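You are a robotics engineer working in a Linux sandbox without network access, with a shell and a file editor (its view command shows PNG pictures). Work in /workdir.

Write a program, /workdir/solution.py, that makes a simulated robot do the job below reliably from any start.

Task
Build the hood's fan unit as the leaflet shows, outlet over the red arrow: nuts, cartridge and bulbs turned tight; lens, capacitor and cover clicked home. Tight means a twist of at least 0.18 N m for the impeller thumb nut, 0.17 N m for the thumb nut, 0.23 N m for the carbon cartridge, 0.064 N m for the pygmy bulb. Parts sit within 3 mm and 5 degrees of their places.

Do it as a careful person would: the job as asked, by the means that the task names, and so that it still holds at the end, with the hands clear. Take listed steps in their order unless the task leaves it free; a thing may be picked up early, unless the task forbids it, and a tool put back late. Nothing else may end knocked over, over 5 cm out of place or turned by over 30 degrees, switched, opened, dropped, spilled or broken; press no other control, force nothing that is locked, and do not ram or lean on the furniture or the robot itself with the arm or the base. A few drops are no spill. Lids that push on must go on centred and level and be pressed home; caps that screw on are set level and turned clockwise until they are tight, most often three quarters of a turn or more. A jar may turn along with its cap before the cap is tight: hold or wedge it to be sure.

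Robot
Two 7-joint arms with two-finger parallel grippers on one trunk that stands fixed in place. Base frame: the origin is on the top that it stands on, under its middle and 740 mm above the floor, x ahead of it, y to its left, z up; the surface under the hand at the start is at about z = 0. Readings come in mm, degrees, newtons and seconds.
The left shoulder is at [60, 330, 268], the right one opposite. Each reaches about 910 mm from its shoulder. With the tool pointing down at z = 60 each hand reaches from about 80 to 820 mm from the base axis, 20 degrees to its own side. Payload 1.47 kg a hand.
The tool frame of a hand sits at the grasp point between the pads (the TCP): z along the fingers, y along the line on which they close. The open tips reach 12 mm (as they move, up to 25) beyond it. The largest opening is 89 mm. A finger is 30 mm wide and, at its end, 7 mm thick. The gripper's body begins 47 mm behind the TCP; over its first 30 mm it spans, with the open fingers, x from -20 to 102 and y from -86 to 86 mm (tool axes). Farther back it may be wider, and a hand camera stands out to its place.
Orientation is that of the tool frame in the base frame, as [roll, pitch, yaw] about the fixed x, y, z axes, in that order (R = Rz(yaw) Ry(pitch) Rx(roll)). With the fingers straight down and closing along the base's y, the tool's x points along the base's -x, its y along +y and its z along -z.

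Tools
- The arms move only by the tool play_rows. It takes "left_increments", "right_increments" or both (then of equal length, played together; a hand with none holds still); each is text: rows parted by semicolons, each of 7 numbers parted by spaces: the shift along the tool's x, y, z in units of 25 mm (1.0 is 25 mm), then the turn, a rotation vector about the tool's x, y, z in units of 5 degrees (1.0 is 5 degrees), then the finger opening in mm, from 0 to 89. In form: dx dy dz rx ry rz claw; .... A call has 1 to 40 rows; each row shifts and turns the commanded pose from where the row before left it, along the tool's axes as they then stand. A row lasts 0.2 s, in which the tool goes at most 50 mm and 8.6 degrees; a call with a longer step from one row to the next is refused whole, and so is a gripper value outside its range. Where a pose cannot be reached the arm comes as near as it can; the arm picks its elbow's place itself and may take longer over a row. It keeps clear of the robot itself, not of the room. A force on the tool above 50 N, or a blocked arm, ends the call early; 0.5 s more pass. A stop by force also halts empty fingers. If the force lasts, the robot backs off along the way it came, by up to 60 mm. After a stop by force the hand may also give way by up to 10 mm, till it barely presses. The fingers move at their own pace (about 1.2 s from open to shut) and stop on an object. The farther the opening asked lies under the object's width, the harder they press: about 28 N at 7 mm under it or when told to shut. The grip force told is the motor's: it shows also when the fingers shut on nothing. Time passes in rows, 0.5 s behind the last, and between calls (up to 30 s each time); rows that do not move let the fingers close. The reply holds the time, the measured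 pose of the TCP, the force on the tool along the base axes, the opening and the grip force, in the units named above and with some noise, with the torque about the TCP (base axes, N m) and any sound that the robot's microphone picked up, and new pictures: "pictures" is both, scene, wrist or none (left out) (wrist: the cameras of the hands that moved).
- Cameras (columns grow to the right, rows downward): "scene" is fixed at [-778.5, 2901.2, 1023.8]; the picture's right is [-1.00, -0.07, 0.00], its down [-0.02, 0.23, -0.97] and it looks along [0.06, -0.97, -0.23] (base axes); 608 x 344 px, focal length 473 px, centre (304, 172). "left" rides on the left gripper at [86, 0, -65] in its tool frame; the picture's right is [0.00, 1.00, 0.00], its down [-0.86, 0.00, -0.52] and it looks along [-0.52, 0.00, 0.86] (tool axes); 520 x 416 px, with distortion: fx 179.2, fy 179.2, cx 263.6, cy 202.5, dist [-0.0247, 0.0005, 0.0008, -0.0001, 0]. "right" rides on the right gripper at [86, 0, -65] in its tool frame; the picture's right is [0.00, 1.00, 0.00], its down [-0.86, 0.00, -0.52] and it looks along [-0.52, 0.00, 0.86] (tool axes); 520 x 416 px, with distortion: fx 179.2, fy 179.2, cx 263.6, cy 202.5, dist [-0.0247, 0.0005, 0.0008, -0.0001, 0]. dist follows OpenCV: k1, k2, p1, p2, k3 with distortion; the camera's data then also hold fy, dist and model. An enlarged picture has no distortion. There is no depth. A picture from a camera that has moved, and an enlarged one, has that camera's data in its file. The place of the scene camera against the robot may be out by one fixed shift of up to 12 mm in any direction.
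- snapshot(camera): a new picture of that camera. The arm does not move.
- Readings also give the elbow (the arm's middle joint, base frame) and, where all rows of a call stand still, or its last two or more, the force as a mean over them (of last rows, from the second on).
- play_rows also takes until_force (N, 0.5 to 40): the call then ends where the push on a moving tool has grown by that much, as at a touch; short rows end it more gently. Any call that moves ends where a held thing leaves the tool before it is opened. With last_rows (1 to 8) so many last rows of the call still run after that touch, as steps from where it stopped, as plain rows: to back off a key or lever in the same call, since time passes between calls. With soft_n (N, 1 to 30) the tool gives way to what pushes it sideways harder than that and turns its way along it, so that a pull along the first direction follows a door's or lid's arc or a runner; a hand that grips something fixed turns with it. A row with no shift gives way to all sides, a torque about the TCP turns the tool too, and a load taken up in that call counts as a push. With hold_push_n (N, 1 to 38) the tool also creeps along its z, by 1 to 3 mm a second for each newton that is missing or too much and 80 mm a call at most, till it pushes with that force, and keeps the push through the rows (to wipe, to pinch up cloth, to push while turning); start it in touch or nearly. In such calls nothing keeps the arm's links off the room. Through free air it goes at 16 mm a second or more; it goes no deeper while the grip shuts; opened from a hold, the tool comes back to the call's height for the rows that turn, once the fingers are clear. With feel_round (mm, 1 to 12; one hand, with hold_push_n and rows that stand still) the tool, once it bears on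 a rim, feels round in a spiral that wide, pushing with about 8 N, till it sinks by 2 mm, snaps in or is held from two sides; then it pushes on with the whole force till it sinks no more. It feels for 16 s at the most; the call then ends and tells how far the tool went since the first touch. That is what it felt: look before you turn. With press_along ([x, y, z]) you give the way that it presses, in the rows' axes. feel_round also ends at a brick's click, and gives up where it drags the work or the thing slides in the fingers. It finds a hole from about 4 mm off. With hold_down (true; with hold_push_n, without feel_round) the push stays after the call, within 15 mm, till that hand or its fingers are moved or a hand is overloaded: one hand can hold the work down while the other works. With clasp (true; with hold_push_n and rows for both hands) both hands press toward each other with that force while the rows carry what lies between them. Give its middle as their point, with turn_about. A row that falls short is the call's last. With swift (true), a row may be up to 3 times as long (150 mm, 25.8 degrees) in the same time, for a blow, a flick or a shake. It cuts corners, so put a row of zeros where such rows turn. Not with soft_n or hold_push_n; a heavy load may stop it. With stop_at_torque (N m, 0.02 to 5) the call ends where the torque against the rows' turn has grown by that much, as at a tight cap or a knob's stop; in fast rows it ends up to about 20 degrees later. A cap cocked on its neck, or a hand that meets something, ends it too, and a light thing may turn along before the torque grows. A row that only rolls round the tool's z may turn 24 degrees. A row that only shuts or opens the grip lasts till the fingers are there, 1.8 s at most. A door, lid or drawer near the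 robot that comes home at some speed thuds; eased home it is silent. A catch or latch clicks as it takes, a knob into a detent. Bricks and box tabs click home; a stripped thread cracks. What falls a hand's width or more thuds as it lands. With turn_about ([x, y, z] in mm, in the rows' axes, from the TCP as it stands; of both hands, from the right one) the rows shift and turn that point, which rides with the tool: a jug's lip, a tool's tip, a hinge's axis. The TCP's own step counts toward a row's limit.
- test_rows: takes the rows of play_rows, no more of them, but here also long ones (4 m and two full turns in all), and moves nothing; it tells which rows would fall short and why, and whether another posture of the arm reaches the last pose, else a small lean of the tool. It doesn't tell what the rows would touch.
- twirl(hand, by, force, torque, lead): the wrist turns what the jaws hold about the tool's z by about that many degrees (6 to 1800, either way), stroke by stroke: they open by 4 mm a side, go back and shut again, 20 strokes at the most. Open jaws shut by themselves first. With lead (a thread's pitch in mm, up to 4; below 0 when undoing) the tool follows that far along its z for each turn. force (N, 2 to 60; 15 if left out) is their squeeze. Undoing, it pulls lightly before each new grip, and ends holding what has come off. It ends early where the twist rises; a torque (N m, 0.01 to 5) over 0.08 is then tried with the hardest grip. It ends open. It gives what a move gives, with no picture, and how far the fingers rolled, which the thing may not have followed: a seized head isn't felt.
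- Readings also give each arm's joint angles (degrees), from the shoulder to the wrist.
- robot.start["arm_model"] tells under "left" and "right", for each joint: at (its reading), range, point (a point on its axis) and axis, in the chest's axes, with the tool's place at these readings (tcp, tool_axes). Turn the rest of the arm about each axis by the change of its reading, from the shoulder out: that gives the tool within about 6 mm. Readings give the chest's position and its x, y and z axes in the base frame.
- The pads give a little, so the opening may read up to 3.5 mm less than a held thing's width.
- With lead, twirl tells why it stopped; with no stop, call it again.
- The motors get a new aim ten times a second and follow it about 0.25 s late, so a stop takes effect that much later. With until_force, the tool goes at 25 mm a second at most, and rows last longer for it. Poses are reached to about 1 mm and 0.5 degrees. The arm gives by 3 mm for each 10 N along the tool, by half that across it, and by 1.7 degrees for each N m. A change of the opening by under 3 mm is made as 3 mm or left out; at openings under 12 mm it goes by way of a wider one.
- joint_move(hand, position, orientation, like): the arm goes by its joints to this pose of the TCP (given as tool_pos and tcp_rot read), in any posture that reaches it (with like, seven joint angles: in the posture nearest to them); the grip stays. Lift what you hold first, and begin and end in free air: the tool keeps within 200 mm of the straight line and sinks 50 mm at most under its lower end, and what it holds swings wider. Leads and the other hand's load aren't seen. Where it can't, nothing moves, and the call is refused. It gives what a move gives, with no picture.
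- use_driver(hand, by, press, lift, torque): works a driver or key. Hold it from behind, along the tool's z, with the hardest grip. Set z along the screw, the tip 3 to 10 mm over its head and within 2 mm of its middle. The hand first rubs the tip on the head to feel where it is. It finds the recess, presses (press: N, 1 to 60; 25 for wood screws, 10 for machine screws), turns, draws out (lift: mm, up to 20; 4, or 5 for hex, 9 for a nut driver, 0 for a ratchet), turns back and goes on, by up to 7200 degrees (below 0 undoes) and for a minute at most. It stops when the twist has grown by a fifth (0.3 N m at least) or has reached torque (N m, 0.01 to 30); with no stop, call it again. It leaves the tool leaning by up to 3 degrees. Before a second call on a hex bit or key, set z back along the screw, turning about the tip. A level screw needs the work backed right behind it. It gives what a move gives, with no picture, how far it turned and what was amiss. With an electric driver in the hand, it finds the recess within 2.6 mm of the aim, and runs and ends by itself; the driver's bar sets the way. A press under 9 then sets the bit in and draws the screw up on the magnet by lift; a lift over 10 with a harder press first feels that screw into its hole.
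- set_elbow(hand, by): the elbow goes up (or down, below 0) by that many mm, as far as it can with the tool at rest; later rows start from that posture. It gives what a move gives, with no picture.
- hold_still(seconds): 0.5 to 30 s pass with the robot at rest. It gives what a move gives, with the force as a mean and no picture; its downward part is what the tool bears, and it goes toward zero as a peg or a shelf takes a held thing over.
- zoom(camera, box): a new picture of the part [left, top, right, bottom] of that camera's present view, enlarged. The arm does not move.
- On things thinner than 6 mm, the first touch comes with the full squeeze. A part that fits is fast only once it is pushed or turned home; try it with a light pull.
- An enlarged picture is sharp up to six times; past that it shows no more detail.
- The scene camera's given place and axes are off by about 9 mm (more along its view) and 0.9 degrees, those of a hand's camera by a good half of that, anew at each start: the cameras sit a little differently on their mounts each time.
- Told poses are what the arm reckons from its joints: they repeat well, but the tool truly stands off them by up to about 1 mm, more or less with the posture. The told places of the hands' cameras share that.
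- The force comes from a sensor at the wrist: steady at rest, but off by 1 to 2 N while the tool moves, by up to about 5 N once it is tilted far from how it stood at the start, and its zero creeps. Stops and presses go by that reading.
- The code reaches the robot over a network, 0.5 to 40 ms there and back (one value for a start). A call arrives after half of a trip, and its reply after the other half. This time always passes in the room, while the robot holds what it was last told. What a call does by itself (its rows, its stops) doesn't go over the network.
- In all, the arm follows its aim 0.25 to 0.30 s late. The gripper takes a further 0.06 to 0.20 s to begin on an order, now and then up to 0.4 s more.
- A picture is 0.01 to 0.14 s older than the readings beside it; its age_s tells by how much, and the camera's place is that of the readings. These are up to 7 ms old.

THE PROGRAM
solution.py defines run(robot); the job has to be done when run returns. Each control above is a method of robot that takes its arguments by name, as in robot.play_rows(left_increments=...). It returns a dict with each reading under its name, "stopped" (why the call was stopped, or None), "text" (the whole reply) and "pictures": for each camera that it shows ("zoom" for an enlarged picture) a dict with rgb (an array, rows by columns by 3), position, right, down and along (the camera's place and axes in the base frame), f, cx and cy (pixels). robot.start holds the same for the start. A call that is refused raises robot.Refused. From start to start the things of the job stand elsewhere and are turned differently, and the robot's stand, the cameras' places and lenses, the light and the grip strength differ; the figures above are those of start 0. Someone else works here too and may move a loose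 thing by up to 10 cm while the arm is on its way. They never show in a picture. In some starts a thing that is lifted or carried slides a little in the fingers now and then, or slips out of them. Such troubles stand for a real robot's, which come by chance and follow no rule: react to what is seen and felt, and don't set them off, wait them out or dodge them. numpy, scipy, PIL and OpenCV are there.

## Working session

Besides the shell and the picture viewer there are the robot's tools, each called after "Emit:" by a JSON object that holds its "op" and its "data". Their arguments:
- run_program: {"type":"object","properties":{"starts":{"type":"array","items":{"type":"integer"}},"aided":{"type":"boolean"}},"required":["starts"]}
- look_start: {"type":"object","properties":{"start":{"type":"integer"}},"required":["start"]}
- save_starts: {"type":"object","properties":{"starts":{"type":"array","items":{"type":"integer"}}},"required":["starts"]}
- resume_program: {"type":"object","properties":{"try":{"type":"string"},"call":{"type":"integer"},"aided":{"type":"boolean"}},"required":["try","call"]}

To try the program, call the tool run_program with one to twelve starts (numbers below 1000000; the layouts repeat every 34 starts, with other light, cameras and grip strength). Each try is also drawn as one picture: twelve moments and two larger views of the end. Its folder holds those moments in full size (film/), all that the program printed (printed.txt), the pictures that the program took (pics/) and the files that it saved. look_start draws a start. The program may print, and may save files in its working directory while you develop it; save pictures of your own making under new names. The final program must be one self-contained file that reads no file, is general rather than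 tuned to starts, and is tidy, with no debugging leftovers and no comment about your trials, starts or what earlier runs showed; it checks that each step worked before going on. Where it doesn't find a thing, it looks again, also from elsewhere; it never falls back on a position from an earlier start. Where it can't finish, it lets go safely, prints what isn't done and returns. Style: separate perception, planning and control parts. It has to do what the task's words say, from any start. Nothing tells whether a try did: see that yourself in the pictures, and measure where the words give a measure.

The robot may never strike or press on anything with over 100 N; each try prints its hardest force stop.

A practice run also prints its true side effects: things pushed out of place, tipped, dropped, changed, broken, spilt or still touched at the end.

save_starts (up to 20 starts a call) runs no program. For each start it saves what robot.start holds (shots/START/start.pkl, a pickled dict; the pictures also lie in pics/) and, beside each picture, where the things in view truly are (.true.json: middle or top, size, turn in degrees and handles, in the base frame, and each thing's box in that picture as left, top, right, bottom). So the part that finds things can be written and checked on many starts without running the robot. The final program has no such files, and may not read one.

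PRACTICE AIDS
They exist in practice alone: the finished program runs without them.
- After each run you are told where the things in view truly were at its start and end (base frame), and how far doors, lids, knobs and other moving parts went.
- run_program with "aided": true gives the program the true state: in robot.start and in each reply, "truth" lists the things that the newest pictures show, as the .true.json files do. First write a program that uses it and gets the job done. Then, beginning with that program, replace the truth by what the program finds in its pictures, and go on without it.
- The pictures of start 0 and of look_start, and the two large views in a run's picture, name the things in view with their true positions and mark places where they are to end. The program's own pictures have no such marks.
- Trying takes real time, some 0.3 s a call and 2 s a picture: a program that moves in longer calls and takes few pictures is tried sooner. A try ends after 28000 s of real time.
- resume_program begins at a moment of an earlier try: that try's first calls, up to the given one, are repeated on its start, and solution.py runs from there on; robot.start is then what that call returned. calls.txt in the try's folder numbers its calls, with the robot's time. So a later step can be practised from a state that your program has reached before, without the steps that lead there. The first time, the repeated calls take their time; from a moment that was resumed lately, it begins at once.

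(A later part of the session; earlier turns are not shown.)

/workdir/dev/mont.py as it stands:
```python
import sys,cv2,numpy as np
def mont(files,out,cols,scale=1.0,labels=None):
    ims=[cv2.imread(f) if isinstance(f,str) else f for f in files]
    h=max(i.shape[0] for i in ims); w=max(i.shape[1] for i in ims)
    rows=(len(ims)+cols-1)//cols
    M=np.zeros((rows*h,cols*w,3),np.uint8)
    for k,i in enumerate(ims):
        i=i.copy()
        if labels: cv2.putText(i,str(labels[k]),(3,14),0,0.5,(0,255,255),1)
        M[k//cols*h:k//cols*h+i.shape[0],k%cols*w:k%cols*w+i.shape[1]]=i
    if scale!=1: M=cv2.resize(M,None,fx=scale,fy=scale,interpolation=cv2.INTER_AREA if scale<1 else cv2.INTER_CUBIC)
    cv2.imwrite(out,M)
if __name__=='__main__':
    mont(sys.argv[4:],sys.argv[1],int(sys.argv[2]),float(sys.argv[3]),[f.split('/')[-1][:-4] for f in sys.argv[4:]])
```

View /workdir/v/a.png

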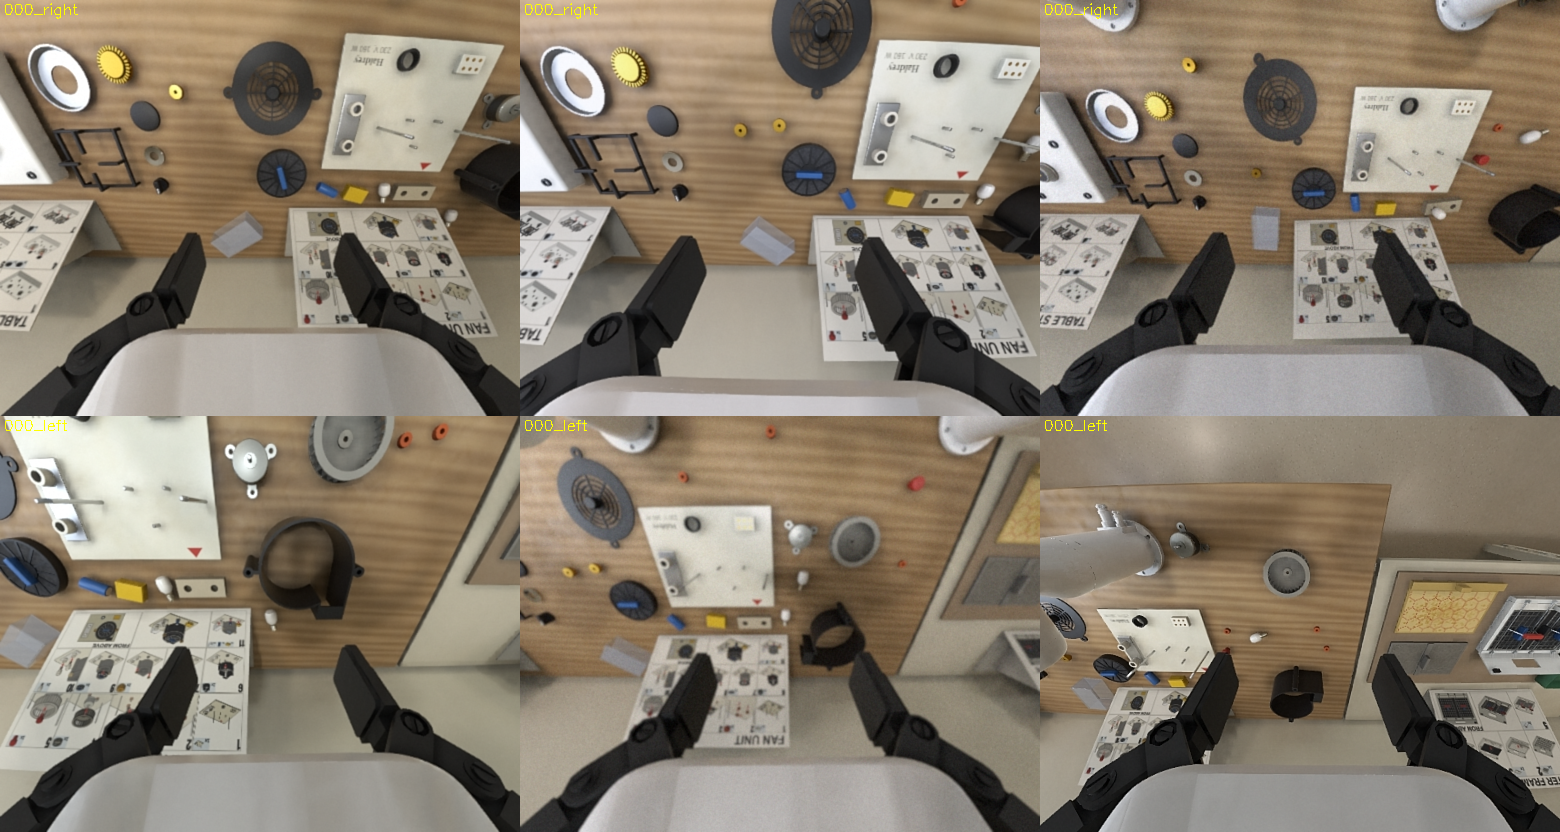

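```bash
cd /workdir; tail -n +70 dev/tab.txt | sed 's/\.0//g' | awk '{printf "%s", $0; if (/^[a-z]/) printf "\n"; else printf ";"}' | sed 's/    / /g' | fold -w 100000 | cut -c1-6000
```

```text
rubber grommet
 0 [245, 531, 5] [18, 17, 9] 72 0; 0 [222, 667, 5] [18, 17, 9] -94 0; 0 [376, 815, 5] [18, 17, 9] -57 0; 1 [285, 229, 5] [18, 17, 9] 49 0; 1 [191, -14, 5] [18, 17, 9] 149 0; 1 [274, 281, 5] [18, 17, 9] -23 0; 2 [165, -243, 5] [18, 17, 9] -74 0; 2 [347, 280, 5] [18, 17, 9] -169 0; 2 [96, -57, 5] [18, 17, 9] -60 0; 3 [360, 803, 5] [18, 17, 9] -62 0; 3 [296, 499, 5] [18, 17, 9] -144 0; 3 [287, 768, 5] [18, 17, 9] -133 0; 4 [211, 298, 5] [18, 17, 9] 63 0; 4 [406, 66, 5] [18, 17, 9] -172 0; 4 [391, 115, 5] [18, 17, 9] 105 0; 5 [163, -115, 5] [18, 17, 9] -120 0; 5 [217, 209, 5] [18, 17, 9] -172 0; 6 [287, 185, 5] [18, 17, 9] 42 0; 6 [187, -238, 5] [18, 17, 9] -112 0; 7 [265, 105, 5] [18, 17, 9] -70 0; 7 [348, 193, 5] [18, 17, 9] -121 0; 7 [263, 153, 5] [18, 17, 9] -160 0; 8 [248, 89, 5] [18, 17, 9] -14 0; 8 [363, 80, 5] [18, 17, 9] -54 0; 9 [159, -19, 5] [18, 17, 9] 99 0; 9 [166, -154, 5] [18, 17, 9] -11 0; 10 [247, 335, 5] [18, 17, 9] 12 0; 10 [103, 424, 5] [18, 17, 9] -173 0; 10 [171, 296, 5] [18, 17, 9] 31 0; 11 [185, -27, 5] [18, 17, 9] 140 0; 11 [125, -171, 5] [18, 17, 9] 25 0; 11 [287, 164, 5] [18, 17, 9] 7 0; 12 [88, -211, 5] [18, 17, 9] -46 0; 12 [243, 38, 5] [18, 17, 9] -95 0; 13 [156, 223, 5] [18, 17, 9] 106 0; 13 [80, 178, 5] [18, 17, 9] 15 0; 13 [91, 112, 5] [18, 17, 9] -162 0; 14 [255, 561, 5] [18, 17, 9] -77 0; 14 [271, 647, 5] [18, 17, 9] 93 0; 14 [320, 555, 5] [18, 17, 9] -34 0; 15 [219, -12, 5] [18, 17, 9] -144 0; 15 [210, 294, 5] [18, 17, 9] 177 0; 16 [336, 261, 5] [18, 17, 9] -156 0; 16 [274, 233, 5] [18, 17, 9] -170 0; 17 [220, 408, 5] [18, 17, 9] -82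 0; 17 [108, 209, 5] [18, 17, 9] -81 0; 17 [245, 513, 5] [18, 17, 9] -16 0; 18 [183, 247, 5] [18, 17, 9] 120 0; 18 [404, 465, 5] [18, 17, 9] 0 0; 18 [299, -134, 5] [18, 17, 9] -47 0; 19 [96, 178, 5] [18, 17, 9] 99 0; 19 [164, 155, 5] [18, 17, 9] -27 0; 19 [92, 245, 5] [18, 17, 9] -78 0; 20 [221, 380, 5] [18, 17, 9] -1 0; 20 [150, 112, 5] [18, 17, 9] -71 0; 20 [141, 246, 5] [18, 17, 9] -18 0; 21 [84, 634, 5] [18, 17, 9] -169 0; 21 [115, 208, 5] [18, 17, 9] 89 0; 21 [168, 563, 5] [18, 17, 9] -115 0; 22 [94, 172, 5] [18, 17, 9] 115 0; 22 [309, 425, 5] [18, 17, 9] 78 0; 23 [344, 505, 5] [18, 17, 9] 29 0; 23 [219, 482, 5] [18, 17, 9] 168 0; 24 [107, -77, 5] [18, 17, 9] -38 0; 24 [96, -17, 5] [18, 17, 9] 160 0; 24 [305, 170, 5] [18, 17, 9] -51 0; 25 [113, -5, 5] [18, 17, 9] 97 0; 25 [344, 507, 5] [18, 17, 9] -166 0; 25 [171, 312, 5] [18, 17, 9] -18 0; 26 [150, 421, 5] [18, 17, 9] -22 0; 26 [340, 733, 5] [18, 17, 9] 21 0; 26 [355, 665, 5] [18, 17, 9] 177 0; 27 [316, 911, 5] [18, 17, 9] -73 0; 28 [400, 84, 5] [18, 17, 9] -104 0; 28 [397, 217, 5] [18, 17, 9] 135 0; 28 [398, 267, 5] [18, 17, 9] -64 0; 29 [459, 240, 5] [18, 17, 9] -54 0; 29 [230, 111, 5] [18, 17, 9] -90 0; 29 [241, 8, 5] [18, 17, 9] 22 0; 30 [325, 426, 5] [18, 17, 9] -133 0; 31 [488, 469, 5] [18, 17, 9] -101 0; 31 [167, 480, 5] [18, 17, 9] 151 0; 31 [292, 555, 5] [18, 17, 9] 85 0; 32 [232, 291, 5] [18, 17, 9] -180 0; 32 [541, -11, 5] [18, 17, 9] 67 0; 32 [469, -105, 5] [18, 17, 9] 148 0; 33 [138, 96, 5] [18, 17, 9] -91 0; 33 [181, 65, 5] [18, 17, 9] -126 0; 33 [309, 433, 5] [18, 17, 9] 151 0;fan motor
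 0 [322, 507, 30] [80, 72, 60] 9 0; 1 [328, -8, 30] [80, 72, 60] -89 0; 2 [289, 4, 30] [80, 72, 60] -101 0; 3 [39, 461, 30] [80, 72, 60] 103 0; 4 [57, 215, 30] [80, 72, 60] 88 0; 5 [323, 215, 30] [80, 72, 60] -90 0; 6 [73, 108, 30] [80, 72, 60] -84 0; 7 [112, 151, 30] [80, 72, 60] -13 0; 8 [441, 364, 30] [80, 72, 60] -63 0; 9 [261, 126, 30] [80, 72, 60] -117 0; 10 [347, 257, 30] [80, 72, 60] -68 0; 11 [289, 49, 30] [80, 72, 60] -91 0; 12 [160, 33, 30] [80, 72, 60] -69 0; 13 [287, 230, 30] [80, 72, 60] -73 0; 14 [171, 826, 30] [80, 72, 60] 63 0; 15 [326, 19, 30] [80, 72, 60] -94 0; 16 [119, 104, 30] [80, 72, 60] 158 0; 17 [135, 447, 30] [80, 72, 60] 81 0; 18 [323, 215, 30] [80, 72, 60] -90 0; 19 [255, 333, 30] [80, 72, 60] -167 0; 20 [134, 481, 30] [80, 72, 60] 82 0; 21 [268, 585, 30] [80, 72, 60] 10 0; 22 [323, 329, 30] [80, 72, 60] -6 0; 23 [76, 450, 30] [80, 72, 60] 166 0; 24 [321, 29, 30] [80, 72, 60] -99 0; 25 [277, 228, 30] [80, 72, 60] 8 0; 26 [64, 654, 30] [80, 72, 60] -24 0; 27 [282, 621, 30] [80, 72, 60] -63 0; 28 [112, 126, 30] [80, 72, 60] -168 0; 29 [325, -1, 30] [80, 72, 60] -96 0; 30 [198, 418, 30] [80, 72, 60] 12 0; 31 [70, 444, 30] [80, 72, 60] -107 0; 32 [333, -20, 30] [80, 72, 60] -123 0; 33 [337, 335, 30] [80, 72, 60] -91 0;impeller
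 0 [127, 575, 18] [110, 110, 36] -86 0; 1 [287, 136, 18] [110, 110, 36] -83 0; 2 [293, 135, 18] [110, 110, 36] -3 0; 3 [115, 688, 18] [110, 110, 36] -175 0; 4 [171, 131, 18] [110, 110, 36] 86 0; 5 [253, 376, 18] [110, 110, 36] -77 0; 6 [261, 357, 18] [110, 110, 36] 124 0; 7 [234, 332, 18] [110, 110, 36] -84 0; 8 [263, 235, 18] [110, 110, 36] -92 0; 9 [235, 355, 18] [110, 110, 36] -3 0; 10 [321, 471, 18] [110, 110, 36] -100 0; 11 [377, 182, 18] [110, 110, 36] -88 0; 12 [4, 176, 18] [110, 110, 36] 134 0; 13 [308, 430, 18] [110, 110, 36] -3 0; 14 [20, 480, 18] [110, 110, 36] 21 0; 15 [296, 158, 18] [110, 110, 36] -88 0; 16 [235, 472, 18] [110, 110, 36] -174 0; 17 [237, 668, 18] [110, 110, 36] 120 0; 18 [295, 396, 18] [110, 110, 36] -157 0; 19 [167, 493, 18] [110, 110, 36] -104 0; 20 [238, 641, 18] [110, 110, 36] -130 0; 21 [284, 710, 18] [110, 110, 36] 77 0; 22 [147, 518, 18] [110, 110, 36] 129 0; 23 [200, 659, 18] [110, 110, 36] 96 0; 24 [142, 133, 18] [110, 110, 36] -77 0; 25 [299, 364, 18] [110, 110, 36] -90 0; 26 [236, 823, 18] [110, 110, 36] -77 0; 27 [161, 763, 18] [110, 110, 36] -82 0; 28 [279, 255, 18] [110, 110, 36] -90 0; 29 [253, 235, 18] [110, 110, 36] 35 0; 30 [239, 581, 18] [110, 110, 36] -41 0; 31 [287, 652, 18] [110, 110, 36] -97 0; 32 [257, 154, 18] [110, 110, 36] -73 0; 33 [168, 494, 18] [110, 110, 36] -87 0;fan housing
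 0 [524, 665, 45] [196, 167, 90] -110 0; 1 [474, 75, 45] [196, 167, 90] -90 0; 2 [554, 114, 45] [196, 167, 90] 172 0; 3 [542, 702, 45] [196, 167, 90] -6 0; 4 [548, 312, 45] [196, 167, 90] 131 0; 5 [512, 418, 45] [196, 167, 90] 7 0; 6 [481, 213, 45] [196, 167, 90] -175 0; 7 [464, 155, 45] [196, 167, 90] -91 0; 8 [506, 189, 45] [196, 167, 90] -92 0; 9 [469, 198, 45] [196, 167, 90] -89 0; 10 [573, 380, 45] [196, 167, 90] -118 0; 11 [556, 134, 45] [196, 167, 90] -97 0; 12 [379, 238, 45] [196, 167, 90] 173 0; 13 [472, 269, 45] [196, 167, 90] -91 0; 14 [542, 721, 45] [196, 167, 90] 48 0; 15 [487, 177, 45] [196, 167, 90] 11 0; 16 [484, 450, 45] [196, 167, 90] 74 0; 17 [500, 498, 45] [196, 167, 90] -88 0; 18 [474, 275, 45] [196, 167, 90] -90 0; 19 [540, 421, 45] [196, 167, 90] 26 0; 20 [560, 540, 45] [196, 167, 90] -23 0; 21 [496, 706, 45] [196, 167, 90] 154 0; 22 [519, 469, 45] [196, 167, 90] 72 0; 23 [488, 550, 45] [196, 167, 90] 107 0; 24 [468, 87, 45] [196, 167, 90] -94 0; 25 [573, 388, 45] [196, 167, 90] 125 0; 26 [484, 704, 45] [196, 167, 90] -91 0; 27 [453, 736, 45] [196, 167, 90] -93 0; 28 [573, 270, 45] [196, 167, 90] -162 0; 29 [474, 75, 45] [196, 167, 90] -90 0; 30 [453, 463, 45] [196, 167, 90] -82 0; 31 [525, 656, 45] [196, 167, 90] 106 0; 32 [534, 192, 45] [196, 167, 90] 21 0; 33 [474, 375, 45] [196, 167, 90] -90 0;fan guard
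 0 [304, 10, 11] [200, 164, 22] -90 0; 1 [302, -493, 11] [200, 164, 22] -91 0; 2 [207, -456, 11] [200, 164, 22] 0 0; 3 [252, -22, 11] [200, 164, 22] -155 0; 4 [248, -417, 11] [200, 164, 22] -113 0; 5 [287, -313, 11] [200, 164, 22] -99 0; 6 [284, -417, 11] [200, 164, 22] -87 0; 7 [259, -392, 11] [200, 164, 22] -176 0; 8 [264, -459, 11] [200, 164, 22] 6 0; 9 [282, -389, 11] [200, 164, 22] -86 0; 10 [302, -296, 11] [200, 164, 22] -98 0; 11 [142, -556, 11] [200, 164, 22] -52 0; 12 [109, -528, 11] [200, 164, 22] 22 0; 13 [304, -290, 11] [200, 164, 22] -90 0; 14 [176, 34, 11] [200, 164, 22] 166 0; 15 [201, -510, 11] [200, 164, 22] -17 0; 16 [249, -288, 11] [200, 164, 22] -20 0; 17 [185, -72, 11] [200, 164, 22] -175 0; 18 [288, -282, 11] [200, 164, 22] -92 0; 19 [270, -176, 11] [200, 164, 22] -90 0; 20 [273, -85, 11] [200, 164, 22] -87 0; 21 [242, 64, 11] [200, 164, 22] -91 0; 22 [232, -261, 11] [200, 164, 22] -173 0; 23 [167, -38, 11] [200, 164, 22] -175 0; 24 [260, -486, 11] [200, 164, 22] -9 0; 25 [239, -347, 11] [200, 164, 22] -1 0; 26 [304, 115, 11] [200, 164, 22] -88 0; 27 [213, 73, 11] [200, 164, 22] -168 0; 28 [231, -410, 11] [200, 164, 22] -95 0; 29 [206, -495, 11] [200, 164, 22] -3 0; 30 [304, -87, 11] [200, 164, 22] -90 0; 31 [187, 11, 11] [200, 164, 22] 166 0; 32 [503, -625, 11] [200, 164, 22] 10 0; 33 [280, -167, 11] [200, 164, 22] -91 0;impeller thumb nut
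 0 [258, 585, 14] [26, 26, 28] -91 0; 2 [176, 246, 14] [26, 26, 28] 28 0; 3 [370, 484, 14] [26, 26, 28] 132 0; 4 [225, 247, 14] [26, 26, 28] 142 0; 5 [137, 154, 14] [26, 26, 28] 7 0; 6 [415, 392, 14] [26, 26, 28] 53 0; 7 [441, 384, 14] [26, 26, 28] 29 0; 8 [149, 254, 14] [26, 26, 28] -148 0; 9 [158, 180, 14] [26, 26, 28] -9 0; 10 [79, 206, 14] [26, 26, 28] -47 0; 11 [513, 275, 14] [26, 26, 28] 58 0; 12 [164, 270, 14] [26, 26, 28] 149 0; 13 [29, 103, 14] [26, 26, 28] 90 0; 14 [70, 698, 14] [26, 26, 28] -110 0; 15 [135, -60, 14] [26, 26, 28] 101 0; 16 [172, 217, 14] [26, 26, 28] 71 0; 17 [460, 635, 14] [26, 26, 28] 175 0; 18 [491, 410, 14] [26, 26, 28] 117 0; 19 [426, 633, 14] [26, 26, 28] -104 0; 20 [385, 639, 14] [26, 26, 28] 48 0; 21 [18, 636, 14] [26, 26, 28] 72 0; 22 [234, 330, 14] [26, 26, 28] -9 0; 23 [320, 701, 14] [26, 26, 28] -112 0; 24 [225, 265, 14] [26, 26, 28] -28 0; 25 [117, 139, 14] [26, 26, 28] 140 0; 26 [225, 713, 14] [26, 26, 28] -85 0; 27 [307, 753, 14] [26, 26, 28] -83 0; 28 [285, 150, 14] [26, 26, 28] 146 0; 29 [596, 38, 14] [26, 26, 28] 34 0; 30 [420, 665, 14] [26, 26, 28] 27 0; 31 [245, 486, 14] [26, 26, 28] 52 0; 32 [302, 311, 14] [26, 26, 28] -172 0; 33 [211, 368, 14] [26, 26, 28] 53 0;thumb nut
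 0 [272, -199, 9] [25, 25, 17] 161 0; 1 [299, -684, 9] [25, 25, 17] -148 0; 2 [353, -527, 9] [25, 25, 17] -20 0; 2 [361, -605, 9] [25, 25, 17] 79 0; 3 [181, -199, 9] [25, 25, 17] -79 0; 3 [412, -94, 9] [25, 25, 17] -117 0; 4 [97, -91, 9] [25, 25, 17] 52 0; 4 [302, -602, 9] [25, 25, 17] 46 0; 5 [441, -509, 9] [25, 25, 17] -5 0; 6 [156, -339, 9] [25, 25, 17] -21 0; 7 [230, -550, 9] [25, 25, 17] -117 0; 8 [366, -600, 9] [25, 25, 17] -13 0; 8 [523, -572, 9] [25, 25, 17] -23 0; 9 [257, -611, 9] [25, 25, 17] -130 0; 10 [116, -207, 9] [25, 25, 17] -94 0; 10 [256, -470, 9] [25, 25, 17] -116 0; 11 [497, -695, 9] [25, 25, 17] 90 0; 11 [425, -714, 9] [25, 25, 17] -73 0; 12 [540, -639, 9] [25, 25, 17] -33 0; 12 [304, -481, 9] [25, 25, 17] -79 0; 13 [162, -198, 9] [25, 25, 17] 139 0; 13 [82, -175, 9] [25, 25, 17] 88 0; 14 [131, -135, 9] [25, 25, 17] 171 0; 14 [367, -16, 9] [25, 25, 17] -4 0; 15 [240, -669, 9] [25, 25, 17] 128 0; 15 [595, -527, 9] [25, 25, 17] 175 0; 16 [309, -429, 9] [25, 25, 17] -105 0; 16 [181, -14, 9] [25, 25, 17] 68 0; 17 [181, -220, 9] [25, 25, 17] -166 0; 17 [413, -160, 9] [25, 25, 17] -27 0; 18 [445, -364, 9] [25, 25, 17] -102 0; 18 [68, -203, 9] [25, 25, 17] 41 0; 19 [190, -403, 9] [25, 25, 17] 50 0; 19 [242, -349, 9] [25, 25, 17] -115 0; 20 [105, -119, 9] [25, 25, 17] -92 0; 20 [213, -217, 9] [25, 25, 17] -176 0; 22 [571, -177, 9] [25, 25, 17] -97 0; 23 [536, -152, 9] [25, 25, 17] -46 0; 23 [339, 7, 9] [25, 25, 17] -174 0; 24 [229, -694, 9] [25, 25, 17] -123 0; 24 [197, -620, 9] [25, 25, 17] -161 0; 25 [232, -513, 9] [25, 25, 17] -166 0; 25 [362, -483, 9] [25, 25, 17] 139 0; 26 [236, -48, 9] [25, 25, 17] 20 0; 26 [411, -19, 9] [25, 25, 17] -110 0; 27 [164, 220, 9] [25, 25, 17] 159 0; 27 [138, -91, 9] [25, 25, 17] 23 0; 28 [240, -613, 9] [25, 25, 17] 136 0; 28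 [545, -529, 9] [25, 25, 17] 101 0; 29 [500, -463, 9] [25, 25, 17] 22 0; 29 [302, -635, 9] [25, 25, 17] -64 0; 30 [419, -317, 9] [25, 25, 17] -80 0; 31 [349, 48, 9] [25, 25, 17] 131 0; 31 [403, -133, 9] [25, 25, 17] -132 0; 32 [280, -467, 9] [25, 25, 17] -149 0; 32 [333, -522, 9] [25, 25, 17] 111 0; 33 [317, -385, 9] [25, 25, 17] -26 0; 33 [152, -236, 9] [25, 25, 17] 58 0;carbon cartridge
 0 [467, 43, 20] [120, 117, 40] -88 0; 1 [474, -468, 20] [120, 117, 40] -163 0; 2 [449, -462, 20] [120, 117, 40] -92 0; 3 [461, 59, 20] [120, 117, 40] -87 0; 4 [484, -355, 20] [120, 117, 40] -90 0; 5 [479, -274, 20] [120, 117, 40] -167 0; 6 [462, -386, 20] [120, 117, 40] -92 0; 7 [483, -353, 20] [120, 117, 40] -91 0; 8 [456, -382, 20] [120, 117, 40] 8 0; 9 [467, -346, 20] [120, 117, 40] -89 0; 10 [482, -252, 20] [120, 117, 40] -94 0; 11 [410, -481, 20] [120, 117, 40] 179 0; 12 [493, -526, 20] [120, 117, 40] 80 0; 13 [471, -259, 20] [120, 117, 40] -90 0; 14 [422, 96, 20] [120, 117, 40] -87 0; 15 [440, -472, 20] [120, 117, 40] 51 0; 16 [484, -255, 20] [120, 117, 40] -90 0; 17 [387, -55, 20] [120, 117, 40] -87 0; 18 [559, -345, 20] [120, 117, 40] -35 0; 19 [484, -155, 20] [120, 117, 40] -90 0; 20 [478, -49, 20] [120, 117, 40] -98 0; 21 [416, 77, 20] [120, 117, 40] -88 0; 22 [472, -171, 20] [120, 117, 40] -81 0; 23 [429, -34, 20] [120, 117, 40] -90 0; 24 [478, -459, 20] [120, 117, 40] -97 0; 25 [473, -251, 20] [120, 117, 40] -86 0; 26 [472, 149, 20] [120, 117, 40] -82 0; 27 [438, 100, 20] [120, 117, 40] 127 0; 28 [488, -354, 20] [120, 117, 40] -90 0; 29 [582, -593, 20] [120, 117, 40] -122 0; 30 [469, -73, 20] [120, 117, 40] -92 0; 31 [484, 45, 20] [120, 117, 40] -90 0; 32 [482, -443, 20] [120, 117, 40] -85 0; 33 [484, -155, 20] [120, 117, 40] -90 0;pygmy bulb
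 0 [538, 344, 33] [26, 26, 57] -100 0; 0 [427, 454, 13] [26, 26, 57] 0 90; 1 [524, -197, 13] [26, 26, 57] 13 90; 1 [606, 30, 13] [26, 26, 57] 12 90; 2 [392, 18, 13] [26, 26, 57] -9 90; 2 [506, -26, 13] [26, 26, 57] -2 90; 3 [309, 596, 13] [26, 26, 57] 115 90; 3 [519, 412, 33] [26, 26, 57] -82 0; 4 [528, 49, 33] [26, 26, 57] -88 0; 4 [530, -7, 33] [26, 26, 57] -88 0; 5 [508, 266, 13] [26, 26, 57] -137 90; 5 [516, 108, 33] [26, 26, 57] -89 0; 6 [308, 81, 13] [26, 26, 57] 129 90; 6 [529, -29, 33] [26, 26, 57] -93 0; 7 [533, 12, 33] [26, 26, 57] -98 0; 7 [525, -43, 33] [26, 26, 57] -98 0; 8 [307, 91, 13] [26, 26, 57] 83 90; 8 [163, 95, 13] [26, 26, 57] 94 90; 9 [463, 381, 13] [26, 26, 57] -25 90; 9 [620, 136, 13] [26, 26, 57] -6 90; 10 [492, 191, 13] [26, 26, 57] 97 90; 10 [560, 46, 13] [26, 26, 57] -72 90; 11 [420, 28, 13] [26, 26, 57] 104 90; 11 [523, -207, 13] [26, 26, 57] -69 90; 12 [423, 73, 13] [26, 26, 57] 80 90; 12 [437, -136, 33] [26, 26, 57] -86 0; 13 [538, 94, 33] [26, 26, 57] -95 0; 13 [533, 38, 33] [26, 26, 57] -95 0; 14 [478, 428, 33] [26, 26, 57] -91 0; 14 [477, 372, 33] [26, 26, 57] -91 0; 15 [509, 8, 13] [26, 26, 57] 166 90; 15 [515, -128, 33] [26, 26, 57] -88 0; 16 [453, 209, 13] [26, 26, 57] -164 90; 16 [645, 225, 13] [26, 26, 57] -135 90; 17 [525, 357, 13] [26, 26, 57] -25 90; 17 [357, 399, 13] [26, 26, 57] -4 90; 18 [508, -105, 13] [26, 26, 57] -80 90; 18 [427, -253, 13] [26, 26, 57] -152 90; 19 [311, 447, 13] [26, 26, 57] 150 90; 19 [524, 86, 13] [26, 26, 57] -179 90; 20 [509, 350, 33] [26, 26, 57] -72 0; 20 [509, 186, 13] [26, 26, 57] 118 90; 21 [463, 543, 33] [26, 26, 57] -88 0; 21 [476, 210, 13] [26, 26, 57] 24 90; 22 [417, 314, 13] [26, 26, 57] -177 90; 22 [527, 138, 33] [26, 26, 57] -93 0; 23 [471, 384, 33] [26, 26, 57] -94 0; 23 [472, 256, 13] [26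, 26, 57] -21 90; 24 [507, -53, 13] [26, 26, 57] 12 90; 24 [521, -148, 33] [26, 26, 57] -90 0; 25 [446, 181, 13] [26, 26, 57] 17 90; 25 [564, 172, 13] [26, 26, 57] -179 90; 26 [513, 395, 13] [26, 26, 57] 79 90; 26 [329, 594, 13] [26, 26, 57] 103 90; 27 [516, 522, 33] [26, 26, 57] -81 0; 27 [596, 643, 13] [26, 26, 57] 14 90; 28 [542, 99, 13] [26, 26, 57] -91 90; 28 [346, 115, 13] [26, 26, 57] -113 90; 29 [459, -72, 13] [26, 26, 57] -32 90; 29 [450, -256, 13] [26, 26, 57] 88 90; 30 [528, 255, 33] [26, 26, 57] -102 0; 30 [516, 200, 33] [26, 26, 57] -102 0; 31 [322, 482, 13] [26, 26, 57] -12 90; 31 [484, 298, 13] [26, 26, 57] 92 90; 32 [499, -320, 13] [26, 26, 57] -6 90; 32 [447, 3, 13] [26, 26, 57] -8 90; 33 [507, 247, 13] [26, 26, 57] 180 90; 33 [506, 150, 33] [26, 26, 57] -93 0;lamp lens
 0 [483, -139, 25] [50, 130, 76] -114 90; 1 [657, -587, 25] [50, 130, 76] -143 90; 2 [652, -561, 25] [50, 130, 76] 138 90; 3 [591, -84, 25] [50, 130, 76] 85 90; 4 [519, -520, 25] [50, 130, 76] -141 90; 5 [502, -392, 38] [50, 130, 76] -92 0; 6 [486, -569, 25] [50, 130, 76] -78 90; 7 [483, -496, 25] [50, 130, 76] 65 90; 8 [503, -492, 38] [50, 130, 76] -88 0; 9 [503, -476, 25] [50, 130, 76] -95 90; 10 [604, -400, 25] [50, 130, 76] -62 90; 11 [380, -616, 25] [50, 130, 76] 90 90; 12 [325, -645, 25] [50, 130, 76] 157 90; 13 [382, -458, 25] [50, 130, 76] 68 90; 14 [525, -49, 25] [50, 130, 76] -89 90; 15 [469, -595, 38] [50, 130, 76] -90 0; 16 [488, -450, 25] [50, 130, 76] -149 90; 17 [624, -231, 25] [50, 130, 76] -57 90; 18 [109, -495, 25] [50, 130, 76] -52 90; 19 [520, -291, 25] [50, 130, 76] -113 90; 20 [405, -264, 25] [50, 130, 76] -122 90; 21 [503, -94, 25] [50, 130, 76] 9 90; 22 [607, -317, 25] [50, 130, 76] 90 90; 23 [419, -145, 38] [50, 130, 76] -90 0; 24 [498, -636, 25] [50, 130, 76] 3 90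; 25 [574, -392, 25] [50, 130, 76] 120 90; 26 [61, 125, 25] [50, 130, 76] -85 90; 27 [443, -49, 25] [50, 130, 76] 97 90; 28 [641, -438, 25] [50, 130, 76] 75 90; 29 [108, -656, 25] [50, 130, 76] -92 90; 30 [433, -236, 38] [50, 130, 76] -90 0; 31 [570, -177, 25] [50, 130, 76] -89 90; 32 [86, -504, 25] [50, 130, 76] -62 90; 33 [487, -317, 25] [50, 130, 76] 12 90;capacitor
 0 [629, 2, 12] [25, 25, 52] 85 90; 1 [516, -349, 12] [25, 25, 52] 64 90; 2 [520, -361, 12] [25, 25, 52] -147 90; 3 [503, 181, 12] [25, 25, 52] 15 90; 4 [517, -238, 12] [25, 25, 52] -100 90; 5 [521, -107, 12] [25, 25, 52] 49 90; 6 [533, -232, 12] [25, 25, 52] -39 90; 7 [527, -230, 12] [25, 25, 52] -78 90; 8 [496, -209, 12] [25, 25, 52] -174 90; 9 [512, -243, 12] [25, 25, 52] 7 90; 10 [466, -355, 12] [25, 25, 52] 0 90; 11 [546, -526, 12] [25, 25, 52] 11 90; 12 [439, -231, 12] [25, 25, 52] -75 90; 13 [512, -447, 12] [25, 25, 52] 97 90; 14 [486, 218, 12] [25, 25, 52] 115 90; 15 [518, -349, 12] [25, 25, 52] 52 90; 16 [503, -153, 12] [25, 25, 52] 151 90; 17 [520, 24, 12] [25, 25, 52] -42 90; 18 [537, -466, 12] [25, 25, 52] 167 90; 19 [505, -48, 12] [25, 25, 52] 111 90; 20 [615, -106, 12] [25, 25, 52] 89 90; 21 [388, 529, 12] [25, 25, 52] -114 90; 22 [485, -303, 12] [25, 25, 52] 6 90; 23 [472, 128, 12] [25, 25, 52] 100 90; 24 [500, -340, 12] [25, 25, 52] -172 90; 25 [516, -117, 12] [25, 25, 52] -80 90; 26 [506, 12, 12] [25, 25, 52] 97 90; 27 [521, 277, 12] [25, 25, 52] 68 90; 28 [507, -234, 12] [25, 25, 52] -4 90; 29 [513, -361, 12] [25, 25, 52] -55 90; 30 [587, -185, 12] [25, 25, 52] -132 90; 31 [525, 152, 12] [25, 25, 52] 90 90; 32 [202, -407, 12] [25, 25, 52] 175 90; 33 [526, -32, 12] [25, 25, 52] 162 90;terminal cover
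 0 [527, 212, 11] [54, 38, 22] 155 0; 1 [527, -274, 11] [54, 38, 22] -105 0; 5 [540, 36, 11] [54, 38, 22] -92 0; 6 [529, -124, 11] [54, 38, 22] 39 0; 7 [527, -127, 11] [54, 38, 22] 115 0; 8 [508, -124, 11] [54, 38, 22] -79 0; 9 [520, -179, 11] [54, 38, 22] -28 0; 12 [362, 82, 11] [54, 38, 22] -175 0; 15 [512, -241, 11] [54, 38, 22] 89 0; 16 [511, -17, 11] [54, 38, 22] -81 0; 21 [483, 314, 11] [54, 38, 22] -82 0; 22 [532, 65, 11] [54, 38, 22] -85 0; 23 [466, 199, 11] [54, 38, 22] -95 0; 27 [515, 375, 11] [54, 38, 22] -98 0; 30 [528, 96, 11] [54, 38, 22] 113 0;bulb holder
 1 [521, -120, 10] [100, 40, 20] -90 0; 6 [531, -1, 10] [100, 40, 20] -93 0; 27 [521, 494, 10] [100, 40, 20] -81 0; 30 [522, 228, 10] [100, 40, 20] -102 0;leaflet
 5 [673, -30, 133] [420, 193, 265] -90 0; 9 [673, -130, 133] [420, 193, 265] -90 0; 22 [673, 70, 133] [420, 193, 265] -90 0; 30 [673, 170, 133] [420, 193, 265] -90 0;knob bezel
 21 [379, -220, 4] [46, 46, 9] -90 0;
```

```bash
cd /workdir; cat > dev/cams.py <<'E'
import json,pickle
import numpy as np
from scipy.spatial.transform import Rotation as Ro
np.set_printoptions(precision=3,suppress=True,linewidth=200)
for s in range(34):
    d=pickle.load(open(f'shots/{s}/start.pkl','rb'))
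    o=[]
    for h in('left','right'):
        R=Ro.from_euler('xyz',d[h+'_tcp_rot'],degrees=True).as_matrix();p=np.array(d[h+'_tool_pos'])
        c=d['pictures'][h]
        o+=[R.T@(c['position']-p),R.T@c['along'],c['cx'],c['cy']]
    c=d['pictures']['scene']
    print(s,*o,c['f'],c['rgb'].shape)
E
python3 dev/cams.py
```

```text
0 [ 86.2   0.7 -65.1] [-0.517 -0.     0.856] 263.6 202.5 [ 86.387  -0.5   -64.851] [-0.517  0.     0.856] 263.6 202.5 472.6 (344, 608, 3)
1 [ 86.487   0.9   -64.951] [-0.516 -0.001  0.857] 263.6 202.5 [ 86.4  -0.5 -65.1] [-0.517 -0.001  0.856] 263.6 202.5 377.5 (344, 608, 3)
2 [ 85.3   0.1 -64.9] [-0.519 -0.001  0.855] 263.6 202.5 [ 86.7   0.2 -64.8] [-0.519 -0.001  0.855] 263.6 202.5 472.6 (344, 608, 3)
3 [ 85.4  -0.3 -64.9] [-0.517 -0.001  0.856] 263.6 202.5 [ 86.7   0.1 -64.7] [-0.518  0.     0.856] 263.6 202.5 472.6 (344, 608, 3)
4 [ 87.1     0.152 -64.9  ] [-0.515  0.003  0.857] 263.6 202.5 [ 86.1    -0.176 -64.8  ] [-0.516  0.002  0.857] 263.6 202.5 213.4 (344, 608, 3)
5 [ 86.1   1.  -64.8] [-0.517  0.003  0.856] 263.6 202.5 [ 85.009  -0.4   -62.452] [-0.518  0.003  0.855] 263.6 202.5 240.5 (344, 608, 3)
6 [ 86.398   1.051 -64.9  ] [-0.517 -0.     0.856] 263.6 202.5 [ 86.387  -0.576 -65.049] [-0.518 -0.     0.856] 263.6 202.5 277.7 (344, 608, 3)
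7 [ 86.1   1.1 -65. ] [-0.517  0.001  0.856] 263.6 202.5 [ 86.4  -0.6 -65.1] [-0.518  0.001  0.856] 263.6 202.5 472.6 (344, 608, 3)
8 [ 85.885   0.75  -65.05 ] [-0.516 -0.002  0.857] 263.6 202.5 [ 86.774  -0.2   -64.803] [-0.517 -0.001  0.856] 263.6 202.5 387.1 (344, 608, 3)
9 [ 85.9  -0.7 -65. ] [-0.518  0.002  0.855] 263.6 202.5 [ 86.4     0.151 -65.   ] [-0.519  0.001  0.855] 263.6 202.5 401.6 (344, 608, 3)
10 [ 85.614   0.176 -65.05 ] [-0.517 -0.002  0.856] 263.6 202.5 [ 91.8     0.092 -61.8  ] [-0.517 -0.     0.856] 263.6 202.5 267.9 (344, 608, 3)
11 [ 86.289  -1.149 -64.951] [-0.519  0.     0.855] 263.6 202.5 [ 85.9   0.4 -65. ] [-0.518 -0.     0.855] 263.6 202.5 314.0 (344, 608, 3)
12 [ 85.587  -0.25  -64.949] [-0.517 -0.001  0.856] 263.6 202.5 [ 86.5    -0.012 -65.   ] [-0.518  0.     0.856] 263.6 202.5 306.4 (344, 608, 3)
13 [ 86.585  -0.851 -65.051] [-0.518  0.002  0.856] 263.6 202.5 [ 85.8   0.4 -65. ] [-0.518  0.001  0.855] 263.6 202.5 207.4 (344, 608, 3)
14 [ 85.899   0.85  -65.1  ] [-0.515 -0.001  0.857] 263.6 202.5 [ 86.614  -0.3   -65.349] [-0.516 -0.001  0.857] 263.6 202.5 472.6 (344, 608, 3)
15 [ 87.2   0.7 -65.1] [-0.518 -0.001  0.856] 263.6 202.5 [ 86.2  -0.8 -65.1] [-0.518 -0.     0.855] 263.6 202.5 396.0 (344, 608, 3)
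16 [ 87.   -0.1 -64.8] [-0.517  0.     0.856] 263.6 202.5 [ 85.8  -0.3 -64.8] [-0.518 -0.     0.855] 263.6 202.5 472.6 (344, 608, 3)
17 [ 86.9  -0.8 -65.3] [-0.517  0.001  0.856] 263.6 202.5 [ 86.3   0.1 -65.1] [-0.517  0.001  0.856] 263.6 202.5 472.6 (344, 608, 3)
18 [ 86.887   0.248 -64.952] [-0.517 -0.     0.856] 263.6 202.5 [ 86.2     0.014 -65.1  ] [-0.518 -0.     0.855] 263.6 202.5 255.6 (344, 608, 3)
19 [ 87.087  -0.786 -65.054] [-0.516  0.     0.857] 263.6 202.5 [ 86.2   0.3 -65.3] [-0.516  0.001  0.856] 263.6 202.5 272.1 (344, 608, 3)
20 [ 85.8  -0.9 -65. ] [-0.519  0.     0.855] 263.6 202.5 [ 86.401   0.549 -65.2  ] [-0.518  0.001  0.855] 263.6 202.5 277.8 (344, 608, 3)
21 [ 86.9  -0.8 -64.9] [-0.518  0.002  0.856] 263.6 202.5 [ 86.     0.35 -64.9 ] [-0.517  0.001  0.856] 263.6 202.5 436.7 (344, 608, 3)
22 [ 86.802  -0.51  -64.699] [-0.518 -0.001  0.856] 263.6 202.5 [ 85.8    0.25 -65.  ] [-0.517 -0.001  0.856] 263.6 202.5 472.6 (344, 608, 3)
23 [ 86.708  -0.895 -65.3  ] [-0.517  0.001  0.856] 263.6 202.5 [ 86.3   0.5 -64.9] [-0.517  0.     0.856] 263.6 202.5 472.6 (344, 608, 3)
24 [ 86.516   1.049 -65.049] [-0.516 -0.001  0.856] 263.6 202.5 [ 86.4  -0.2 -65.2] [-0.516 -0.001  0.856] 263.6 202.5 384.3 (344, 608, 3)
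25 [ 85.313   0.126 -64.851] [-0.518 -0.     0.855] 263.6 202.5 [ 86.387  -0.262 -64.851] [-0.517  0.001  0.856] 263.6 202.5 253.5 (344, 608, 3)
26 [ 85.5   1.  -65.4] [-0.517 -0.001  0.856] 263.6 202.5 [ 86.8    -0.387 -64.901] [-0.518  0.     0.855] 263.6 202.5 472.6 (344, 608, 3)
27 [ 86.    0.8 -64.8] [-0.515 -0.     0.857] 263.6 202.5 [ 86.4    -0.263 -65.1  ] [-0.515 -0.001  0.857] 263.6 202.5 472.6 (344, 608, 3)
28 [ 85.7  -0.5 -64.9] [-0.517 -0.001  0.856] 263.6 202.5 [ 86.5   0.1 -64.7] [-0.517 -0.001  0.856] 263.6 202.5 216.3 (344, 608, 3)
29 [ 85.2  -0.2 -65. ] [-0.517 -0.     0.856] 263.6 202.5 [ 86.799   0.551 -65.3  ] [-0.518 -0.001  0.855] 263.6 202.5 263.1 (344, 608, 3)
30 [ 87.299   0.452 -65.   ] [-0.517 -0.002  0.856] 263.6 202.5 [ 86.3  -0.5 -65.4] [-0.518 -0.001  0.856] 263.6 202.5 472.6 (344, 608, 3)
31 [ 87.514  -0.461 -65.047] [-0.518 -0.001  0.855] 263.6 202.5 [ 85.8    0.35 -65.3 ] [-0.517 -0.001  0.856] 263.6 202.5 472.6 (344, 608, 3)
32 [ 86.6   0.9 -65.3] [-0.517  0.001  0.856] 263.6 202.5 [ 86.2  -0.4 -65. ] [-0.518  0.002  0.856] 263.6 202.5 215.8 (344, 608, 3)
33 [ 86.4  -0.8 -65. ] [-0.516  0.001  0.856] 263.6 202.5 [ 85.987   0.6   -64.95 ] [-0.516  0.     0.856] 263.6 202.5 277.8 (344, 608, 3)
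```

```bash
cd /workdir; cat > solution.py <<'E'
import numpy as np, cv2, pickle, os, sys
from scipy.spatial.transform import Rotation as Ro
def rot(e): return Ro.from_euler('xyz',e,degrees=True).as_matrix()
def eul(R): return [float(v) for v in Ro.from_matrix(R).as_euler('xyz',degrees=True)]
DOWN=rot([180,0,180])
def run(robot):
    print(os.getcwd(), sys.argv, __file__ if '__file__' in globals() else None)
    print([a for a in dir(robot) if not a.startswith('_')])
    print(os.path.exists('/workdir/dev/mont.py'))
    for t in robot.start['truth']: print(t)
    R=Ro.from_euler('y',-25,degrees=True).as_matrix()@DOWN
    r=robot.joint_move(hand='left',position=[480,270,300],orientation=eul(R))
    print(r['text']); print(r.keys())
    r=robot.snapshot(camera='left')
    print(r['text']); print(r.keys())
    for x in range(3):
      for y in range(3):
        r=robot.zoom(camera='left',box=[130+90*x,40+70*y,130+90*x+100,40+70*y+80])
    print(r['text']); print({k:(v if k!='rgb' else v.shape) for k,v in r['pictures']['zoom'].items()})
    for t in r['truth']: print(t)
E
```

```text
(no output)
```

Emit:
{"op": "run_program", "data": {"starts": [0], "aided": true}}

```text
start 0: the program ran to its end; ended at 2 s after 11 calls; force stops 0; side effects: none; picture: runs/004_start0/film.png
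truly, at the start (base frame, mm): fan plate middle [321.0, 269.0, 60.0], turned 1.0 degrees; rubber grommet middle [245.0, 531.0, 5.0], turned 72.0 degrees; rubber grommet middle [222.0, 667.0, 5.0], turned -94.0 degrees; rubber grommet middle [376.0, 815.0, 5.0], turned -57.0 degrees; fan motor middle [322.0, 507.0, 30.0], turned 9.0 degrees; impeller middle [127.0, 575.0, 18.0], turned -86.0 degrees; fan housing middle [524.0, 665.0, 45.0], turned -110.0 degrees; fan guard middle [304.0, 10.0, 11.0], turned -90.0 degrees; impeller thumb nut middle [258.0, 585.0, 14.0], turned -91.0 degrees; thumb nut middle [272.0, -199.0, 9.0], turned 161.0 degrees; carbon cartridge middle [467.0, 43.0, 20.0], turned -88.0 degrees; pygmy bulb middle [538.0, 344.0, 33.0], turned -100.0 degrees; pygmy bulb middle [427.0, 454.0, 13.0], turned 0.0 degrees; lamp lens middle [483.0, -139.0, 25.0], turned -114.0 degrees; capacitor middle [629.0, 2.0, 12.0], turned 85.0 degrees; terminal cover middle [527.0, 212.0, 11.0], turned 155.0 degrees
truly, at the end (base frame, mm): fan plate middle [321.0, 269.0, 60.0], turned 1.0 degrees; rubber grommet middle [245.0, 531.0, 5.0], turned 72.0 degrees; fan motor middle [322.0, 507.0, 30.0], turned 9.0 degrees; impeller middle [127.0, 575.0, 18.0], turned -86.0 degrees; fan housing middle [524.0, 665.0, 45.0], turned -110.0 degrees; fan guard middle [304.0, 10.0, 11.0], turned -90.0 degrees; thumb nut middle [272.0, -199.0, 9.0], turned 161.0 degrees; carbon cartridge middle [467.0, 43.0, 20.0], turned -88.0 degrees; pygmy bulb middle [538.0, 344.0, 33.0], turned -100.0 degrees; pygmy bulb middle [427.0, 454.0, 13.0], turned 0.0 degrees; lamp lens middle [483.0, -139.0, 25.0], turned -114.0 degrees; capacitor middle [629.0, 2.0, 12.0], turned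 85.0 degrees; terminal cover middle [527.0, 212.0, 11.0], turned 155.0 degrees; leaflet middle [673.0, 270.0, 133.0], turned -90.0 degrees; bulb holder middle [533.0, 316.0, 10.0], turned -100.0 degrees; large flame cap middle [344.0, -265.0, 5.0], turned -90.0 degrees
uth', 'pictures'])
5.06 times; it has an f, cx and cy of its own
{'position': array([375. , 270.7, 322.8]), 'right': array([-1.0e-04,  1.0e+00, -1.9e-03]), 'down': array([0.5595, 0.0016, 0.8288]), 'along': array([ 0.8288, -0.001 , -0.5595]), 'f': 906.4, 'cx': -235.1, 'cy': 118.8, 'age_s': 0.02, 'rgb': (417, 520, 3)}
{'name': 'fan plate', 'centre': [321.0, 269.0, 60.0], 'size': [300.0, 250.0, 120.0], 'yaw': 1.0, 'tilt': 0, 'foot_top_z': [0.0, 120.0]}
{'name': 'rubber grommet', 'centre': [245.0, 531.0, 5.0], 'size': [18.0, 17.0, 9.0], 'yaw': 72.0, 'tilt': 0, 'foot_top_z': [0.0, 9.0]}
{'name': 'fan motor', 'centre': [322.0, 507.0, 30.0], 'size': [80.0, 72.0, 60.0], 'yaw': 9.0, 'tilt': 0, 'foot_top_z': [0.0, 60.0]}
{'name': 'impeller', 'centre': [127.0, 575.0, 18.0], 'size': [110.0, 110.0, 36.0], 'yaw': -86.0, 'tilt': 0, 'foot_top_z': [0.0, 36.0]}
{'name': 'fan housing', 'centre': [524.0, 665.0, 45.0], 'size': [196.0, 167.0, 90.0], 'yaw': -110.0, 'tilt': 0, 'foot_top_z': [0.0, 90.0]}
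{'name': 'fan guard', 'centre': [304.0, 10.0, 11.0], 'size': [200.0, 164.0, 22.0], 'yaw': -90.0, 'tilt': 0, 'foot_top_z': [0.0, 22.0]}
{'name': 'thumb nut', 'centre': [272.0, -199.0, 9.0], 'size': [25.0, 25.0, 17.0], 'yaw': 161.0, 'tilt': 0, 'foot_top_z': [0.0, 17.0]}
{'name': 'carbon cartridge', 'centre': [467.0, 43.0, 20.0], 'size': [120.0, 117.0, 40.0], 'yaw': -88.0, 'tilt': 0, 'foot_top_z': [0.0, 40.0]}
{'name': 'pygmy bulb', 'centre': [538.0, 344.0, 33.0], 'size': [26.0, 26.0, 57.0], 'yaw': -100.0, 'tilt': 0, 'foot_top_z': [4.0, 61.0]}
{'name': 'pygmy bulb', 'centre': [427.0, 454.0, 13.0], 'size': [26.0, 26.0, 57.0], 'yaw': 0.0, 'tilt': 90, 'foot_top_z': [0.0, 26.0]}
{'name': 'lamp lens', 'centre': [483.0, -139.0, 25.0], 'size': [50.0, 130.0, 76.0], 'yaw': -114.0, 'tilt': 90, 'foot_top_z': [0.0, 50.0]}
{'name': 'capacitor', 'centre': [629.0, 2.0, 12.0], 'size': [25.0, 25.0, 52.0], 'yaw': 85.0, 'tilt': 90, 'foot_top_z': [0.0, 25.0]}
{'name': 'terminal cover', 'centre': [527.0, 212.0, 11.0], 'size': [54.0, 38.0, 22.0], 'yaw': 155.0, 'tilt': 0, 'foot_top_z': [0.0, 22.0]}
{'name': 'leaflet', 'centre': [673.0, 270.0, 133.0], 'size': [420.0, 193.0, 265.0], 'yaw': -90.0, 'tilt': 0, 'foot_top_z': [0.0, 265.0]}
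{'name': 'bulb holder', 'centre': [533.0, 316.0, 10.0], 'size': [100.0, 40.0, 20.0], 'yaw': -100.0, 'tilt': 0, 'foot_top_z': [0.0, 20.0]}
{'name': 'large flame cap', 'centre': [344.0, -265.0, 5.0], 'size': [60.0, 60.0, 10.0], 'yaw': -90.0, 'tilt': 0, 'foot_top_z': [0.0, 10.0]}
```

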